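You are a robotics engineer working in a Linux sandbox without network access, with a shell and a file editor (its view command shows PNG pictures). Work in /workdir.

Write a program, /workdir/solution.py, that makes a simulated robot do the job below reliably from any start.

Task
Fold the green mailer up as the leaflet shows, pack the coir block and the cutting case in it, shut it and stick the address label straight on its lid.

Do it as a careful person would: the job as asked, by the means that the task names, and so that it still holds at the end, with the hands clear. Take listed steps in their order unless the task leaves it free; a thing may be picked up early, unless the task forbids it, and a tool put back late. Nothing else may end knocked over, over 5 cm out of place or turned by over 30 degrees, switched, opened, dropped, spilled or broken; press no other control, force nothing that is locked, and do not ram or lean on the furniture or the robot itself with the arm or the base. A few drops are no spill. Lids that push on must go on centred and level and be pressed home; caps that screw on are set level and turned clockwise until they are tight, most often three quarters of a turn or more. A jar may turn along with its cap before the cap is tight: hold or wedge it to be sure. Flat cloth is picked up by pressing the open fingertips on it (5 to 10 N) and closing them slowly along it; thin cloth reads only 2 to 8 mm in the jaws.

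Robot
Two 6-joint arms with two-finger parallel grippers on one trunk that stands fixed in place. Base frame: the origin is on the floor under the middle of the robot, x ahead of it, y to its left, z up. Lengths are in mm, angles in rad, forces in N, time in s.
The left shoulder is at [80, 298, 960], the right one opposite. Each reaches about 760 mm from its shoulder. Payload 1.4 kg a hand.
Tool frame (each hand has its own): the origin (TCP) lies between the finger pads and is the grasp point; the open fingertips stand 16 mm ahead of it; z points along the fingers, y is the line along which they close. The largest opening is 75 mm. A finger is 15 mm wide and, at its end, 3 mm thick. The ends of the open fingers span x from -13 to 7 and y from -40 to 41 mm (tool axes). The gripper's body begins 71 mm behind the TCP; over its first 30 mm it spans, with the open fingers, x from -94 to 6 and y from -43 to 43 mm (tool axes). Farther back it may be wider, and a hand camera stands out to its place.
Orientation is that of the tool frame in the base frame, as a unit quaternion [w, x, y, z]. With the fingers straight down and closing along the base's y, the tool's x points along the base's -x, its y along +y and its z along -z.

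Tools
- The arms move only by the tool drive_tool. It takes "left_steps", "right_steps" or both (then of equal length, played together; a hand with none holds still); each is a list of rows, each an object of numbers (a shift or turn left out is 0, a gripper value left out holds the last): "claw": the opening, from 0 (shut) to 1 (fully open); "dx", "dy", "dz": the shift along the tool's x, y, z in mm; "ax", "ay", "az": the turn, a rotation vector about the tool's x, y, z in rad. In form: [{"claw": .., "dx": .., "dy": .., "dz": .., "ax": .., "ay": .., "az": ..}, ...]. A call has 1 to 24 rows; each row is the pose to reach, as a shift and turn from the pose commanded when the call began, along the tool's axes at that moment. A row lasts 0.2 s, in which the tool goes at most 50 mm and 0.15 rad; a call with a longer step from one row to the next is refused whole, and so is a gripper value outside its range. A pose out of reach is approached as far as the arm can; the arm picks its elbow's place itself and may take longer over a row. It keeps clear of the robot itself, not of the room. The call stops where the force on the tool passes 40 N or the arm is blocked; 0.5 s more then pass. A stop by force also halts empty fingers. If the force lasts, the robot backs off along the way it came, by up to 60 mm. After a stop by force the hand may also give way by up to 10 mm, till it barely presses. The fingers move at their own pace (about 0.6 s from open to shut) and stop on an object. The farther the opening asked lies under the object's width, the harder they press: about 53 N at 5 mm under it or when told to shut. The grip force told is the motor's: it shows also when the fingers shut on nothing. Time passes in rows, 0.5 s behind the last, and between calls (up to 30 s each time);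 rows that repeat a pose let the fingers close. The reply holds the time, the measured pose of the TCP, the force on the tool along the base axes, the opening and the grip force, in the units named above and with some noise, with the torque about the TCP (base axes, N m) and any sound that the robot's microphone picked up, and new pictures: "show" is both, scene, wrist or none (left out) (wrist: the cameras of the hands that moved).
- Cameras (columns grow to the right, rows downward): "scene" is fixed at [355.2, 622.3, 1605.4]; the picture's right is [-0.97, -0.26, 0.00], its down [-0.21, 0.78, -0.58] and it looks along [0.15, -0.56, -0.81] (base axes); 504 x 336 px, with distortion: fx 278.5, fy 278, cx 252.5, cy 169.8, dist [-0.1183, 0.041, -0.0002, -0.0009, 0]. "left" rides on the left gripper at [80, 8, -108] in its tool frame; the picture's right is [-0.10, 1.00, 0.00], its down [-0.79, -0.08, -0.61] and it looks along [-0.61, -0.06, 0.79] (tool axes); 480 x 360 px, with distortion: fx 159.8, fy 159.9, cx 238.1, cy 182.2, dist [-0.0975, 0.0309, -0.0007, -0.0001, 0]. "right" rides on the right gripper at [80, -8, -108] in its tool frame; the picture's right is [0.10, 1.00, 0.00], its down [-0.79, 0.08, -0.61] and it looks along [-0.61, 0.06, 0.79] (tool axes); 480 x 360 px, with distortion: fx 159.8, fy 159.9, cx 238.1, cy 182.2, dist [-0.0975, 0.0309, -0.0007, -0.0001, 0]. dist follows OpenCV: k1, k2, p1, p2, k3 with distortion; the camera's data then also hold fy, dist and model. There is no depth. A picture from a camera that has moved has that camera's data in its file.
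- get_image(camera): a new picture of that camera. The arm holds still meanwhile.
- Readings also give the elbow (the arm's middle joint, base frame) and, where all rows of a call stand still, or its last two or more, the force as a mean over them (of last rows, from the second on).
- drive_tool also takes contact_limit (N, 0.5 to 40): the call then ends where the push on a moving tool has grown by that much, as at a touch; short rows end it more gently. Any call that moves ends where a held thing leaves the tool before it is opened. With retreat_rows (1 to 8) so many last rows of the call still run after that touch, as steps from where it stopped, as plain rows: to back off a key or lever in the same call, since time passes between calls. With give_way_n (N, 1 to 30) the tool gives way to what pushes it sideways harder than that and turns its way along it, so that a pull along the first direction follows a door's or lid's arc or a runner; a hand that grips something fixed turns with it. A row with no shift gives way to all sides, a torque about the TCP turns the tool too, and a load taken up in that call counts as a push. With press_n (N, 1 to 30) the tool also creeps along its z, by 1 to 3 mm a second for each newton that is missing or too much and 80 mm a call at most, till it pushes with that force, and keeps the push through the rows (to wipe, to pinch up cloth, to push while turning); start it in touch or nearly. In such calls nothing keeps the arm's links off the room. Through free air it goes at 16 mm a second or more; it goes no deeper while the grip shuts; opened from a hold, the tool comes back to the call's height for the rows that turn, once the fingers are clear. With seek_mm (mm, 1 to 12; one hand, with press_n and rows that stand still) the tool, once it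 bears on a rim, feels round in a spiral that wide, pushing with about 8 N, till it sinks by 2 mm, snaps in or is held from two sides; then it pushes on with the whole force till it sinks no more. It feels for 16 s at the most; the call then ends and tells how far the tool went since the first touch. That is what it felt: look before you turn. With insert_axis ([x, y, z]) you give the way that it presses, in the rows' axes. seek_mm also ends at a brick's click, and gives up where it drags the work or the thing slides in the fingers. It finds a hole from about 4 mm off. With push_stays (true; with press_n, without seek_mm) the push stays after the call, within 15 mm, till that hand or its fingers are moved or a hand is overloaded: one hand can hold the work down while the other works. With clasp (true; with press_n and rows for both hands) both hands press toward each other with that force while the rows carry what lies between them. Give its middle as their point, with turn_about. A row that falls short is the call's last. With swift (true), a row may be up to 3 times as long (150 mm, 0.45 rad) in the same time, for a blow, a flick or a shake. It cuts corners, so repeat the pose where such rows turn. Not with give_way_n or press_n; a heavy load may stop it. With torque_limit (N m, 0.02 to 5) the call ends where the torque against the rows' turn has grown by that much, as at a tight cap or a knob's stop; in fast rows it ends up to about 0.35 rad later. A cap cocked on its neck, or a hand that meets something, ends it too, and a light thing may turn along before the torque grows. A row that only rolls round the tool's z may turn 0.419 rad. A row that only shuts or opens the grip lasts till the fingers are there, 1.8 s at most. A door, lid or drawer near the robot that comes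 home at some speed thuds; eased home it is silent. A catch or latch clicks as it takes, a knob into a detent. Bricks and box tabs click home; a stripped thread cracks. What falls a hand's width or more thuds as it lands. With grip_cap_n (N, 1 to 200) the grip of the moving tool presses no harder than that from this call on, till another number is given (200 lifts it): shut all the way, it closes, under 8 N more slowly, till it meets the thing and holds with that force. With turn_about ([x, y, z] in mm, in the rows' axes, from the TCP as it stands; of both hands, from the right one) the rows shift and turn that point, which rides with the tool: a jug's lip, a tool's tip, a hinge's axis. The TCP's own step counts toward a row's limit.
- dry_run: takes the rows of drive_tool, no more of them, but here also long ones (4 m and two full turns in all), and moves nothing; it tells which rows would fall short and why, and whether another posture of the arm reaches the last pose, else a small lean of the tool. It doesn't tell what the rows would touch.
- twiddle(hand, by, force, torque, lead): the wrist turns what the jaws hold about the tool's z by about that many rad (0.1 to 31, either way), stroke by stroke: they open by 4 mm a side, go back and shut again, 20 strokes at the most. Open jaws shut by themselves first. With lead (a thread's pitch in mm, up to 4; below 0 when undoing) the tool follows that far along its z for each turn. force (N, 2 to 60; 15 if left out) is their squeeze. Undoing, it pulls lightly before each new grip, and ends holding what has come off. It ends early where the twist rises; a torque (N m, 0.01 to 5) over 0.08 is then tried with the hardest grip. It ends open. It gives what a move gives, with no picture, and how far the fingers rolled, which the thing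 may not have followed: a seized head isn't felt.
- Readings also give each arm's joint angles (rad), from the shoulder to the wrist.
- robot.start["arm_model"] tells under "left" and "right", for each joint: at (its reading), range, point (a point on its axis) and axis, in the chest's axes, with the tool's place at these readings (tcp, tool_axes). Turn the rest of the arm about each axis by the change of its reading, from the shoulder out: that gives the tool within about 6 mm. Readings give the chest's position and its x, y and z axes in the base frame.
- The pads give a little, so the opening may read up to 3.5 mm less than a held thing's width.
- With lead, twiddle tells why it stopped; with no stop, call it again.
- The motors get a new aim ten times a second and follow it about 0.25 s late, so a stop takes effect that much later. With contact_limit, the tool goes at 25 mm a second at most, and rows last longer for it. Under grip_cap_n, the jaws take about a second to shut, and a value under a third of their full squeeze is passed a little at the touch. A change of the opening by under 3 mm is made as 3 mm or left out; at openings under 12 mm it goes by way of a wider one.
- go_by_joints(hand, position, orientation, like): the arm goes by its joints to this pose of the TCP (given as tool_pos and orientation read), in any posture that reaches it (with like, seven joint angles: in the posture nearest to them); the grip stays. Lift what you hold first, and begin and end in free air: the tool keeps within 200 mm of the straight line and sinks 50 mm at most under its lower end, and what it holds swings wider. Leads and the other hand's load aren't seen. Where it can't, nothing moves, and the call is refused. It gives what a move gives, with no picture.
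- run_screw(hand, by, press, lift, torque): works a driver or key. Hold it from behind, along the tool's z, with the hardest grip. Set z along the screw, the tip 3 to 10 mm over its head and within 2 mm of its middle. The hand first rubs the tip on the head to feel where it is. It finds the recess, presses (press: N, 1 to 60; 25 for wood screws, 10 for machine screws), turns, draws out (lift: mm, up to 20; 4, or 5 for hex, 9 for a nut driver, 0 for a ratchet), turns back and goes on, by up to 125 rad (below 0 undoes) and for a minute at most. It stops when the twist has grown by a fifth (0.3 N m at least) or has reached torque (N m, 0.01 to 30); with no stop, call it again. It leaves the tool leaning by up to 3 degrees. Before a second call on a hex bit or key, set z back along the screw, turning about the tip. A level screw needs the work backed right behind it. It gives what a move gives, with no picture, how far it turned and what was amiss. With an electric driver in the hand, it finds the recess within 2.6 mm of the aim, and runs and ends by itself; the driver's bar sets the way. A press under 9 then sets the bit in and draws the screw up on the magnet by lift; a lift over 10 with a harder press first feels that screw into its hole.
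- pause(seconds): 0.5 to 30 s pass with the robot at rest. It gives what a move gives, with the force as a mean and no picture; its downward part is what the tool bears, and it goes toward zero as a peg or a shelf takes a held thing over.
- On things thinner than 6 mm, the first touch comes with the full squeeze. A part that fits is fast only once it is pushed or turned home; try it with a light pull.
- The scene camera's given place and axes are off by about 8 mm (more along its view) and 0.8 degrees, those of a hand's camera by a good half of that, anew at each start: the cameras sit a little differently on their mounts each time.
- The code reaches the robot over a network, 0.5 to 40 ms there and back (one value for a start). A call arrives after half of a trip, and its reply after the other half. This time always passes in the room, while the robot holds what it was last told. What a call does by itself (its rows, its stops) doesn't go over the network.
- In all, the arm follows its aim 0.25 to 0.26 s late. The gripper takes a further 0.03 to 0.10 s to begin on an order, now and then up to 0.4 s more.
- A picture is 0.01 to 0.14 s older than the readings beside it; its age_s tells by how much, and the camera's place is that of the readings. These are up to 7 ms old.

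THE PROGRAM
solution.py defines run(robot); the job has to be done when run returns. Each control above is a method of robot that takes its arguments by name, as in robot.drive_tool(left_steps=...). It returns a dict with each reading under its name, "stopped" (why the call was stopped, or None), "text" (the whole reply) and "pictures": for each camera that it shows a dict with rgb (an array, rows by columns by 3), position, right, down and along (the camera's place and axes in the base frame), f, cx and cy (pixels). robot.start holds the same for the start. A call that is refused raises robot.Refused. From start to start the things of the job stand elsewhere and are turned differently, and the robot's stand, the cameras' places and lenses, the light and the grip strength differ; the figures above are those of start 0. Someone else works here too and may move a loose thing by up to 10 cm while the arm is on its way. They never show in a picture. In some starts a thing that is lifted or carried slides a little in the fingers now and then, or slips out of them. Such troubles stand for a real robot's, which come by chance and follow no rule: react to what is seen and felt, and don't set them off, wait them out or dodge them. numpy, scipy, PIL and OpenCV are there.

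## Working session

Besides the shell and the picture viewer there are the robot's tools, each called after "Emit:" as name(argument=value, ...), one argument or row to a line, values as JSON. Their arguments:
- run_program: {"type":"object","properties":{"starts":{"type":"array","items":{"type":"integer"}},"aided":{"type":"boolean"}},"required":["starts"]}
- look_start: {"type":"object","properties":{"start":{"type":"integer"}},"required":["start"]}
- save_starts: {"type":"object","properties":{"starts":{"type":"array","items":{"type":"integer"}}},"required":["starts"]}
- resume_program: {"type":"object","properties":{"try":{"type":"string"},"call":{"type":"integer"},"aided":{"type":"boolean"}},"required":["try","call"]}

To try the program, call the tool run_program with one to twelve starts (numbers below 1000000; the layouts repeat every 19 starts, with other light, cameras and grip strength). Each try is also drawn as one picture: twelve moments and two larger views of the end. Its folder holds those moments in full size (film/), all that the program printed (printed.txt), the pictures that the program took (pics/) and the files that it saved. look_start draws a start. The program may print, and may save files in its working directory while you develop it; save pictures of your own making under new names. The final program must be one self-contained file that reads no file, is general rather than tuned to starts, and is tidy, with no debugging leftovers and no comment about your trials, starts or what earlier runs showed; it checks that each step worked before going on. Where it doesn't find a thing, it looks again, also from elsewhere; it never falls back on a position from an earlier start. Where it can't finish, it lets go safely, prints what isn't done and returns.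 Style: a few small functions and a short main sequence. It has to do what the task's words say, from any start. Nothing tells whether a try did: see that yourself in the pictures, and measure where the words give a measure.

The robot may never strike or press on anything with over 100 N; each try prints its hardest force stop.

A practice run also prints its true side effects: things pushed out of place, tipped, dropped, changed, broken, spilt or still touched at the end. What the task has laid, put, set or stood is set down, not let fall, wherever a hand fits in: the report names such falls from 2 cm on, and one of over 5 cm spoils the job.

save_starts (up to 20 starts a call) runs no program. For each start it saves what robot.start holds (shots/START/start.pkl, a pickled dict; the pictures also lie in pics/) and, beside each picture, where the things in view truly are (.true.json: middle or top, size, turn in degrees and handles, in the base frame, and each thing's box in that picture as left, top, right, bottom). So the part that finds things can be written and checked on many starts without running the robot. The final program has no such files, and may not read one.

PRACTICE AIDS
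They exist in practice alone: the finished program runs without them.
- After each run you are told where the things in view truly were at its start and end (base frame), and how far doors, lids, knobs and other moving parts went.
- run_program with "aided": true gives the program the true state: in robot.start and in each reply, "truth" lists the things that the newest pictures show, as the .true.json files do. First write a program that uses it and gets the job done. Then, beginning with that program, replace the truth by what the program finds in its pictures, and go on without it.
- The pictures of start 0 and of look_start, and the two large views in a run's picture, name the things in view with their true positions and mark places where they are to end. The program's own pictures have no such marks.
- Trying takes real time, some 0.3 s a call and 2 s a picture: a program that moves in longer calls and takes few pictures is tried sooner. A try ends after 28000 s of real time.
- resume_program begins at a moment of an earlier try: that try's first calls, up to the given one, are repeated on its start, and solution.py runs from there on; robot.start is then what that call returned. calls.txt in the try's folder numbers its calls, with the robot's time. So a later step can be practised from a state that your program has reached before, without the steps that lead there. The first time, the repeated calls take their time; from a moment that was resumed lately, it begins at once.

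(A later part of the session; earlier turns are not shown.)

```bash
cd /workdir && cat solution.py && wc -l *.py
```

```text
import sys
sys.path.insert(0,'/workdir')
from steps import *
def run(robot):
    b=Rig(robot); b.load('/workdir/runs/057_start0/s11.pkl'); L,R=b.L,b.R
    b.ang=dict(front=88,back=90,**{s+k:90 for s in 'LR' for k in('outer','top','inner','fear','bear')}); b.skip=()
    b.sync('left'); b.go(L,grab(L),W(gap=0),W(),tag='grab')
    b.go(R,W(gap=36),W()); b.back(R,100); b.go(R,W((-80,-280,140),aim(-20,0,20)))
    carry(b,L,grab(L),(440,170),-105,tag='carry',show='wrist'); b.sync('left')
    b.go(L,W(gap=36),W()); b.back(L,100)
    b.truth.update({'coir block':dict(centre=(461,426),yaw=-86),'cutting case':dict(centre=(566,416),yaw=76)})
    pack(b,L,'coir block',3,50); pack(b,L,'cutting case',20,48); b.save('s12')
    b.fly({L:W((-250,-80,160),aim(-10,0,90))})
    b.fly({R:edge(R,100,55,gap=40)}); b.go(R,edge(R,0,55),tag='edge')
    carry(b,R,edge(R,0,55),(440,170),10,tag='carry',show='wrist')
   32 box.py
   48 dry.py
   33 kin2.py
   99 lib.py
  141 mot.py
  150 mot2.py
   49 opt.py
   19 scan.py
   19 sheet.py
   15 solution.py
  160 steps.py
   73 vis.py
  838 total
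```

```bash
cd /workdir && cat lib.py kin2.py mot2.py
```

```text
import numpy as np, pickle, sys, os, json
from scipy.spatial.transform import Rotation as Rot
np.set_printoptions(precision=1,suppress=True,linewidth=200)
def Rq(q): return Rot.from_quat([q[1],q[2],q[3],q[0]]).as_matrix()
def qR(R):
    q=Rot.from_matrix(R).as_quat(); return [float(q[3]),float(q[0]),float(q[1]),float(q[2])]
def rv(v): return Rot.from_rotvec(v).as_matrix()
def lg(R): return Rot.from_matrix(R).as_rotvec()
def Rx(a): return rv([np.radians(a),0,0])
def Ry(a): return rv([0,np.radians(a),0])
def Rz(a): return rv([0,0,np.radians(a)])
def V(*a): return np.array(a,float)
DOWN=np.diag([-1.,1,-1])
class Kin:
    def __init__(s,m,chest=(0,0,960)):
        k=[0,1,3,4,5,6]
        s.at=np.array(m['at'])[k]; s.rng=np.array(m['range'])[k]; s.pt=np.array(m['point'])[k]+chest
        s.ax=np.array(m['axis'])[k]; s.ax/=np.linalg.norm(s.ax,axis=1)[:,None]
        s.tcp=np.array(m['tcp'])+chest; s.R=Rot.from_matrix(np.array(m['tool_axes']).T).as_matrix()
    def fk(s,q):
        R=np.eye(3); t=np.zeros(3); P=[];A=[]
        for i in range(6):
            P.append(R@s.pt[i]+t); A.append(R@s.ax[i])
            a=s.ax[i]; th=q[i]-s.at[i]; K=np.array([[0,-a[2],a[1]],[a[2],0,-a[0]],[-a[1],a[0],0]])
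            r=np.eye(3)+np.sin(th)*K+(1-np.cos(th))*K@K
            t=t+R@(s.pt[i]-r@s.pt[i]); R=R@r
        return R@s.tcp+t,R@s.R,np.array(P),np.array(A)
    def ik(s,p,R,q=None):
        q=np.array(q if q is not None else [s.at[0],0.8,1.2,1.0,1.57,0.])
        for it in range(60):
            p0,R0,P,A=s.fk(q); e=np.r_[p-p0,200*lg(R@R0.T)]
            if np.linalg.norm(e)<0.1: break
            J=np.vstack([np.cross(A,p0-P).T,200*A.T])
            dq=np.linalg.solve(J.T@J+100*np.eye(6),J.T@e); dq*=min(1,0.4/abs(dq).max())
            q=np.clip(q+dq,s.rng[:,0],s.rng[:,1])
        return q,np.linalg.norm(e)
class Bot:
    def __init__(s,robot):
        s.r=robot; s.last=robot.start; s.n=0; s.log=open('log.txt','w'); s.truth={}
        s.cmd={h:s.meas(h) for h in('left','right')}
        s.take(robot.start)
    def p(s,*a): print(*a,file=s.log,flush=True)
    def meas(s,h): return np.array(s.last[h+'_tool_pos']),Rq(s.last[h+'_orientation'])
    def take(s,r):
        if 'left_tool_pos' in r: s.last=r
        for t in r.get('truth',[]): s.truth[t['name'].replace('green mailer ','')]=t
    def call(s,name,**kw):
        r=getattr(s.r,name)(**kw); s.n+=1; s.take(r)
        extra=[l for l in r['text'].split('\n') if not l.startswith(('left_','right_','chest','time_s','pictures','truth')) and 'joints allow' not in l]
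        s.extra=extra
        return r
    def angles(s,r=None):
        r=r or s.last
        return {t['name'].replace('green mailer ','').replace('right ','R').replace('left ','L'):t['now'] for t in r.get('truth',[]) if 'now' in t and abs(t['now'])>2.5}
    def path(s,paths,claw=None,step=30,rot=0.1,**kw):
        """paths: {hand:[(p,R),...]} waypoints of equal count"""
        rows={h:[] for h in paths}; cur=dict(s.cmd)
        for i in range(len(next(iter(paths.values())))):
            n=1
            for h in paths:
                p,R=paths[h][i]; n=max(n,int(np.ceil(max(np.linalg.norm(p-cur[h][0])/step,np.linalg.norm(lg(cur[h][1].T@R))/rot))))
            for h in paths:
                p,R=paths[h][i]; p0,R0=cur[h]; w=lg(R0.T@R)
                rows[h]+=[(p0+(p-p0)*(k+1)/n,R0@rv(w*(k+1)/n)) for k in range(n)]; cur[h]=(np.array(p,float),R)
        N=len(next(iter(rows.values())))
        for a in range(0,N,24):
            k=dict(kw)
            if a+24<N: k.pop('show',None)
            for h in paths:
                p0,R0=s.cmd[h]
                k[h+'_steps']=[dict(zip(('dx','dy','dz','ax','ay','az'),map(float,np.r_[R0.T@(p-p0),lg(R0.T@R)]))) for p,R in rows[h][a:a+24]]
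                c=claw.get(h) if isinstance(claw,dict) else claw
                if c is not None: k[h+'_steps'][0]['claw']=c
            r=s.call('drive_tool',**k)
            for h in paths:
                if r['stopped']:
                    pts=[s.cmd[h]]+rows[h][a:a+24]; m=s.meas(h)[0]; best=None
                    for (p0,R0),(p1,R1) in zip(pts,pts[1:]):
                        d=p1-p0; f=np.clip((m-p0)@d/max(d@d,1e-6),0,1); c=p0+f*d
                        if best is None or np.linalg.norm(c-m)<best[0]: best=(np.linalg.norm(c-m),c,R0@rv(f*lg(R0.T@R1)))
                    s.cmd[h]=best[1:]
                else: s.cmd[h]=rows[h][a:a+24][-1]
                s.p(s.n,h[0],'cmd',s.cmd[h][0],'d',s.meas(h)[0]-s.cmd[h][0],'r',np.degrees(lg(s.meas(h)[1]@s.cmd[h][1].T)),'F',np.array(r[h+'_contact_force']),'w',r[h+'_width'],s.angles(r) if 'show' in k else '',*[e[:150] for e in s.extra])
            if r['stopped']: break
        return r
    def go(s,h,p,R=None,**kw): return s.path({h:[(np.array(p,float),s.cmd[h][1] if R is None else R)]},**kw)
    def by(s,h,d,**kw): return s.go(h,s.cmd[h][0]+d,**kw)
    def settle(s,h,p,R=None,tol=1.0,n=4,mask=(1,1,1),**kw):
        for i in range(n):
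            e=(p-s.meas(h)[0])*mask
            if np.linalg.norm(e)<tol: break
            Rn=s.cmd[h][1] if R is None else R@s.meas(h)[1].T@s.cmd[h][1]
            s.go(h,s.cmd[h][0]+e,Rn,**kw)
    def pic(s,c):
        r=s.call('get_image',camera=c); s.p(s.n,'pic',c,s.angles(r)); return r['pictures'][c]
    def save(s,name='state'):
        pickle.dump((s.cmd,s.n,s.truth),open(name+'.pkl','wb')); s.p('SAVED',name,s.n)
    def load(s,f):
        s.cmd,s.n,s.truth=pickle.load(open(f,'rb'))
from lib import *
UPPER,FORE,NECK,WRIST=264.,252.3,74.,V(-44,0,-166.6)
LO=np.radians([-150,-88,3,-74,-88,-118]); HI=np.radians([150,118,161,102,88,118])
def base(s): return V(60,300*s,960)
def rot(k,a):
    a=np.asarray(a,float); R=np.zeros(a.shape+(3,3)); i,j=(k+1)%3,(k+2)%3
    R[...,k,k]=1; R[...,i,i]=R[...,j,j]=np.cos(a); R[...,j,i]=np.sin(a); R[...,i,j]=-np.sin(a); return R
def fk(s,q):
    q=np.asarray(q); A=rot(2,q[...,0]); pts=[base(s)+0*A[...,0]]; pts.append(pts[0]+20*A[...,0]); F=A
    for k,l in ((1,UPPER),(2,FORE),(3,NECK)):
        F=F@rot(1,q[...,k]); pts.append(pts[-1]+l*F[...,2])
    R=F@rot(0,q[...,4])@rot(2,q[...,5])
    axes=[A[...,2],A[...,1],A[...,1],A[...,1],F[...,0],R[...,2]]
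    return pts[-1]-R@WRIST,R,np.stack(pts+pts[-1:],-2),np.stack(axes,-2)
def ik(s,p,R):
    w=p+R@WRIST-base(s); q0=np.arctan2(w[...,1],w[...,0]); T=rot(2,-q0)@R; z=T[...,2]
    d=np.arctan2(z[...,0],z[...,2])%(2*np.pi); q4=-np.arcsin(z[...,1].clip(-1,1))
    r=np.hypot(w[...,0],w[...,1])-20-NECK*np.sin(d); h=w[...,2]-NECK*np.cos(d)
    c=(r*r+h*h-UPPER**2-FORE**2)/(2*UPPER*FORE); q2=np.arccos(c.clip(-1,1))-np.maximum(c-1,0)
    q1=np.arctan2(r,h)-np.arctan2(FORE*np.sin(q2),UPPER+FORE*np.cos(q2))
    T=rot(0,-q4)@rot(1,-d)@T
    return np.stack([q0,q1,q2,d-q1-q2,q4,np.arctan2(T[...,1,0],T[...,0,0])],-1)
def margin(q): return np.degrees(np.minimum(q-LO,HI-q))
def room(s,q):
    p,R,P,_=fk(s,q); X=np.stack([p+R@V(84,0,-116),p+R@V(-36,0,-57),p+R@V(-20,0,-4),P[...,4,:]],-2)
    return (np.hypot((X[...,0]-159).clip(0),(abs(X[...,2]-824.5)-23.5).clip(0))-V(24,76,52,40)).min(-1)
if __name__=='__main__':
    for n in (0,3,7):
        st=pickle.load(open(f'/workdir/shots/{n}/start.pkl','rb'))
        for h,s in (('left',1),('right',-1)):
            k=Kin(st['arm_model'][h])
            for q in (k.at,V(.3,.9,1.3,-.5,1.,1.2),V(-.3,.5,2,.5,2.5,-1.5)):
                p,R=k.fk(q)[:2]; m=ik(s,p,R); print(h,np.degrees(q),np.degrees(m),np.linalg.norm(fk(s,m)[0]-p).round(3))
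from kin2 import *
LAG=V(4,14,10,11,8,9)/1000
KP=V(80,80,80,10,10,10)*1000
TIP=V(0,0,16); X,Y,Z=np.eye(3)
sin=lambda a: np.sin(np.radians(a)); cos=lambda a: np.cos(np.radians(a))
norm=np.linalg.norm
def unit(v): return np.array(v,float)/norm(v)
def tool(z,x):
    z=unit(z); x=unit(np.array(x,float)-z*(np.array(x,float)@z)); return np.array([x,np.cross(z,x),z]).T
def aim(lu=0,lv=0,yaw=0): return rv(np.radians([-lv,lu,0]))@Rz(yaw)@DOWN
def W(p=None,R=None,F=(0,0,0),gap=None): return dict(p=p,R=R,F=np.array(F,float),gap=gap)
class Arm:
    def __init__(s,h,st):
        s.h=h; s.s=1 if h=='left' else -1; s.off=np.zeros(6); s.B=np.eye(3); s.t=np.zeros(3); s.read(st)
        s.qc=s.q.copy(); s.qd=s.q.copy(); s.dir=np.zeros(6); s.push=np.zeros(3); s.gap=75.
    def read(s,r):
        s.q=ik(s.s,np.array(r[s.h+'_tool_pos']),Rq(r[s.h+'_orientation'])); s.width=r[s.h+'_width']; s.F=np.array(r[s.h+'_contact_force'])
    def tip(s,q=None):
        p,R=fk(s.s,(s.q if q is None else q)+s.off)[:2]; return s.B@(p+R@TIP)+s.t,s.B@R
    @property
    def goal(s): return s.tip(s.qd)
    def joints(s,p,R): return ik(s.s,(p-R@TIP-s.t)@s.B,s.B.T@R)-s.off
    def solve(s,p,R):
        q=s.joints(p,R)
        if margin(q).min()<0 and not Rig.dry: raise RuntimeError(f'{s.h} cannot reach {p} {q*57.3}')
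        return q
    lever=np.zeros(3)
    def jac(s,q):
        p,R,P,A=fk(s.s,q); return np.cross(A,p+R@(TIP+s.lever)-P)
    def felt(s): return np.linalg.lstsq(s.jac(s.q)/KP[:,None],s.qc-LAG*s.dir-s.q,rcond=None)[0]
class Rig(Bot):
    M=np.eye(3); C=np.zeros(3); dry=None; holder=None
    def __init__(s,robot):
        super().__init__(robot); s.A={h:Arm(h,robot.start) for h in('left','right')}; s.L,s.R=s.A['left'],s.A['right']
    def take(s,r):
        super().take(r)
        if hasattr(s,'A') and 'left_tool_pos' in r:
            for a in s.A.values(): a.read(r)
    def play(s,qs,tag='',**kw):
        """qs: {arm:[(q,F,gap)...]}"""
        rows={}
        for a,Q in qs.items():
            rows[a]=[]
            for q,F,gap in Q:
                a.dir=np.clip(a.dir+(q-a.qd)/0.002,-1,1); a.qd=q; a.push=F; a.gap=gap
                rows[a].append((np.clip(q+LAG*a.dir+a.jac(q)@F/KP,LO+.01,HI-.01),gap))
        if s.dry: return s.dry(s,qs,tag)
        while True:
            fine={a:[] for a in qs}; prev={a:a.qc for a in qs}
            for i in range(len(next(iter(rows.values())))):
                n=1
                for a in qs:
                    (p0,R0),(p1,R1)=fk(a.s,prev[a])[:2],fk(a.s,rows[a][i][0])[:2]
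                    n=max(n,int(max(norm(p1-p0)/46,norm(lg(R0.T@R1))/0.14))+1)
                for a in qs:
                    q,c=rows[a][i]; fine[a]+=[(prev[a]+(q-prev[a])*(j+1)/n,c) for j in range(n)]; prev[a]=q
            rows=fine; N=len(next(iter(rows.values()))); k=dict(kw); done=24
            if N>24: k.pop('show',None)
            for a in qs:
                p0,R0=fk(a.s,a.qc)[:2]; k[a.h+'_steps']=[]
                for qc,gap in rows[a][:24]:
                    p,R=fk(a.s,qc)[:2]; a.qc=qc
                    k[a.h+'_steps'].append(dict(zip(('dx','dy','dz','ax','ay','az','claw'),map(float,np.r_[R0.T@(p-p0),lg(R0.T@R),gap/75]))))
            r=s.call('drive_tool',**k)
            if r['stopped'] or N<=24:
                for a in qs:
                    p,R=a.tip(); g=a.goal
                    if tag or r['stopped'] or s.extra: s.p(s.n,tag,a.h[0],s.loc(g[0]).round().astype(int),'d',(s.M.T@(p-g[0])).round().astype(int),'f',s.M.T@a.felt(),'w',round(a.width,1),*[e[:150] for e in s.extra])
                if 'show' in k: s.p('   ',s.state())
            if r['stopped']:
                if 'held thing left' not in r['stopped']: raise RuntimeError(r['stopped'])
                done=min(int(r['stopped'].split()[3]),N-1)
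                for a in s.A.values():
                    if a not in qs: rows[a]=[(a.qc,a.gap)]*N
                    a.qc=a.q
                qs=rows
            if 'out of reach' in r['text']: raise RuntimeError('reach')
            if done>=N: s.save(str(s.n),0); return r
            rows={a:Q[done:] for a,Q in rows.items()}
    def state(s,r=None):
        r=r or s.last; t=[t for t in r.get('truth',[]) if t['name']=='green mailer']
        return ' '.join(f'{k.replace(" wall","")}:{v:.0f}' for k,v in s.angles(r).items())+(f' | box {np.array(t[0]["centre"]).astype(int)} {t[0]["yaw"]+90} tilt {t[0]["tilt"]}' if t else '')
    def pic(s,c):
        if s.dry: return
        r=s.call('get_image',camera=c); s.p(s.n,'pic',c,s.state(r)); return r['pictures'][c]
    def pause(s,t):
        if not s.dry: s.call('pause',seconds=t); s.extra and s.p(s.n,'pause',*s.extra); s.save(str(s.n),0)
    def loc(s,p): return s.M.T@(p-s.C)
    def P(s,*a): return s.C+s.M@V(*a)
    def move(s,paths,step=25,rot=0.09,**kw):
        """waypoints W(...) in the box frame"""
        qs={a:[] for a in paths}; cur={a:(*a.goal,a.push,a.gap) for a in paths}
        for i in range(max(map(len,paths.values()))):
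            n=1; nxt={}
            for a in paths:
                w=paths[a][min(i,len(paths[a])-1)]; p0,R0,F0,c0=cur[a]
                p=p0 if w['p'] is None else s.C+s.M@np.array(w['p'],float); R=R0 if w['R'] is None else s.M@w['R']; F=s.M@w['F']
                nxt[a]=(p,R,F,c0 if w['gap'] is None else w['gap'])
                n=max(n,int(np.ceil(max(norm(p-p0)/step,norm(lg(R0.T@R))/rot,norm(F-F0)/3,abs(nxt[a][3]-c0)/20)-0.02)))
            for a,(p,R,F,c) in nxt.items():
                p0,R0,F0,c0=cur[a]; w=lg(R0.T@R)
                for t in np.arange(1,n+1)/n: qs[a].append((a.solve(p0+(p-p0)*t,R0@rv(w*t)),F0+(F-F0)*t,c0+(c-c0)*t))
            cur=nxt
        return s.play(qs,**kw)
    def go(s,a,*ws,**kw): return s.move({a:list(ws)},**kw)
    def fly(s,goals,**kw):
        """joint-space move in free air"""
        Q={a:a.solve(s.C+s.M@np.array(w['p'],float),s.M@w['R']) for a,w in goals.items()}
        n=max(int(max(abs(Q[a]-a.qd)@V(.55,.55,.45,.25,.2,.1)/0.07,norm(Q[a]-a.qd)/0.11))+1 for a in goals)
        return s.play({a:[(a.qd+(Q[a]-a.qd)*t,np.zeros(3),a.gap if w['gap'] is None else w['gap']) for t in np.arange(1,n+1)/n] for a,w in goals.items()},**kw)
    def here(s,a): return s.loc(a.goal[0])
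    def back(s,a,d,**kw):
        """draw back along the tool"""
        return s.go(a,W(),W(s.here(a)-d*(s.M.T@a.goal[1])[:,2]),**kw)
    def hold(s,a,p,R,side=(0,0),F=14,**kw):
        s.go(a,W(V(*p,30),R,gap=0),W((*p,3))); s.go(a,W(F=(0,0,-F)),W(F=(*side,-F)),**kw)
    def unhold(s,a,d=70,**kw):
        s.go(a,W(F=a.push*Z),W(),W(s.here(a)+(0,0,d)),**kw)
    def reach(s,a,n,tol=0.8,tries=4,most=3,**kw):
        """raise or lower the push along n (box frame) until the tip is at its goal along n"""
        nb=s.M@n
        for i in range(tries):
            e=(a.goal[0]-a.tip()[0])@nb
            if s.dry or abs(e)<tol: break
            j=a.jac(a.qd)@nb
            s.go(a,W(F=s.M.T@a.push+n*np.clip(e/(j@(j/KP)),-most,most)),**kw)
    def save(s,name='state',say=1):
        if s.dry: return
        pickle.dump(({h:a.__dict__ for h,a in s.A.items()},s.n,s.truth,s.M,s.C,s.holder and s.holder.h,getattr(s,'press',None)),open(name+'.pkl','wb')); say and s.p('SAVED',name,s.n)
    def load(s,f):
        A,s.n,s.truth,s.M,s.C,h,s.press=pickle.load(open(f,'rb')); s.holder=s.A.get(h)
        for h in A: s.A[h].__dict__.update(A[h])
    def sync(s,*cams,dry=None):
        """box pose from truth"""
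        if s.dry:
            if dry: s.C=V(*dry[:2],735); s.M=Rz(dry[2])
            return
        s.truth={}
        for c in cams or('scene',): s.pic(c)
        T=s.truth
        yaw=[np.arctan2(*(np.array(T[k]['axis'])[[1,0]]*g))+o for k,g,o in (('left outer wall',1,0),('right outer wall',-1,0),('front wall',1,-np.pi/2),('back wall',-1,-np.pi/2)) if k in T]
        loc={'left outer wall':(0,95.7),'right outer wall':(0,-95.7),'front wall':(-51.5,0),'back wall':(51.5,0)}
        M=rv([0,0,np.angle(np.exp(1j*np.array(yaw)).sum())])
        c=[np.array(T[k]['pivot'])-M@V(*loc[k],0) for k in loc if k in T]+([np.array(T['green mailer']['centre'])] if 'green mailer' in T else [])
        s.M=M; s.C=np.r_[np.mean(c,0)[:2],735]; s.p('sync',s.C,np.degrees(lg(M)[2]).round(1))
def start0(b):
    b.L.off=V(-16.1,2.2,-2.5,26.6,-42.9,73.8)/1000; b.R.off=V(-4.1,11.3,-6.8,32,21.9,40.5)/1000
    for a,x in ((b.L,V(5.4,-2.5,-1.3,3.9,2.8,0.2)),(b.R,V(2.3,1.3,-0.3,-4,0,4.2))):
        a.B=rv(x[3:]/1000); a.t=V(463,121,735)+x[:3]-a.B@V(463,121,735)
    b.M=Rz(7.6); b.C=V(463,121,735)
```

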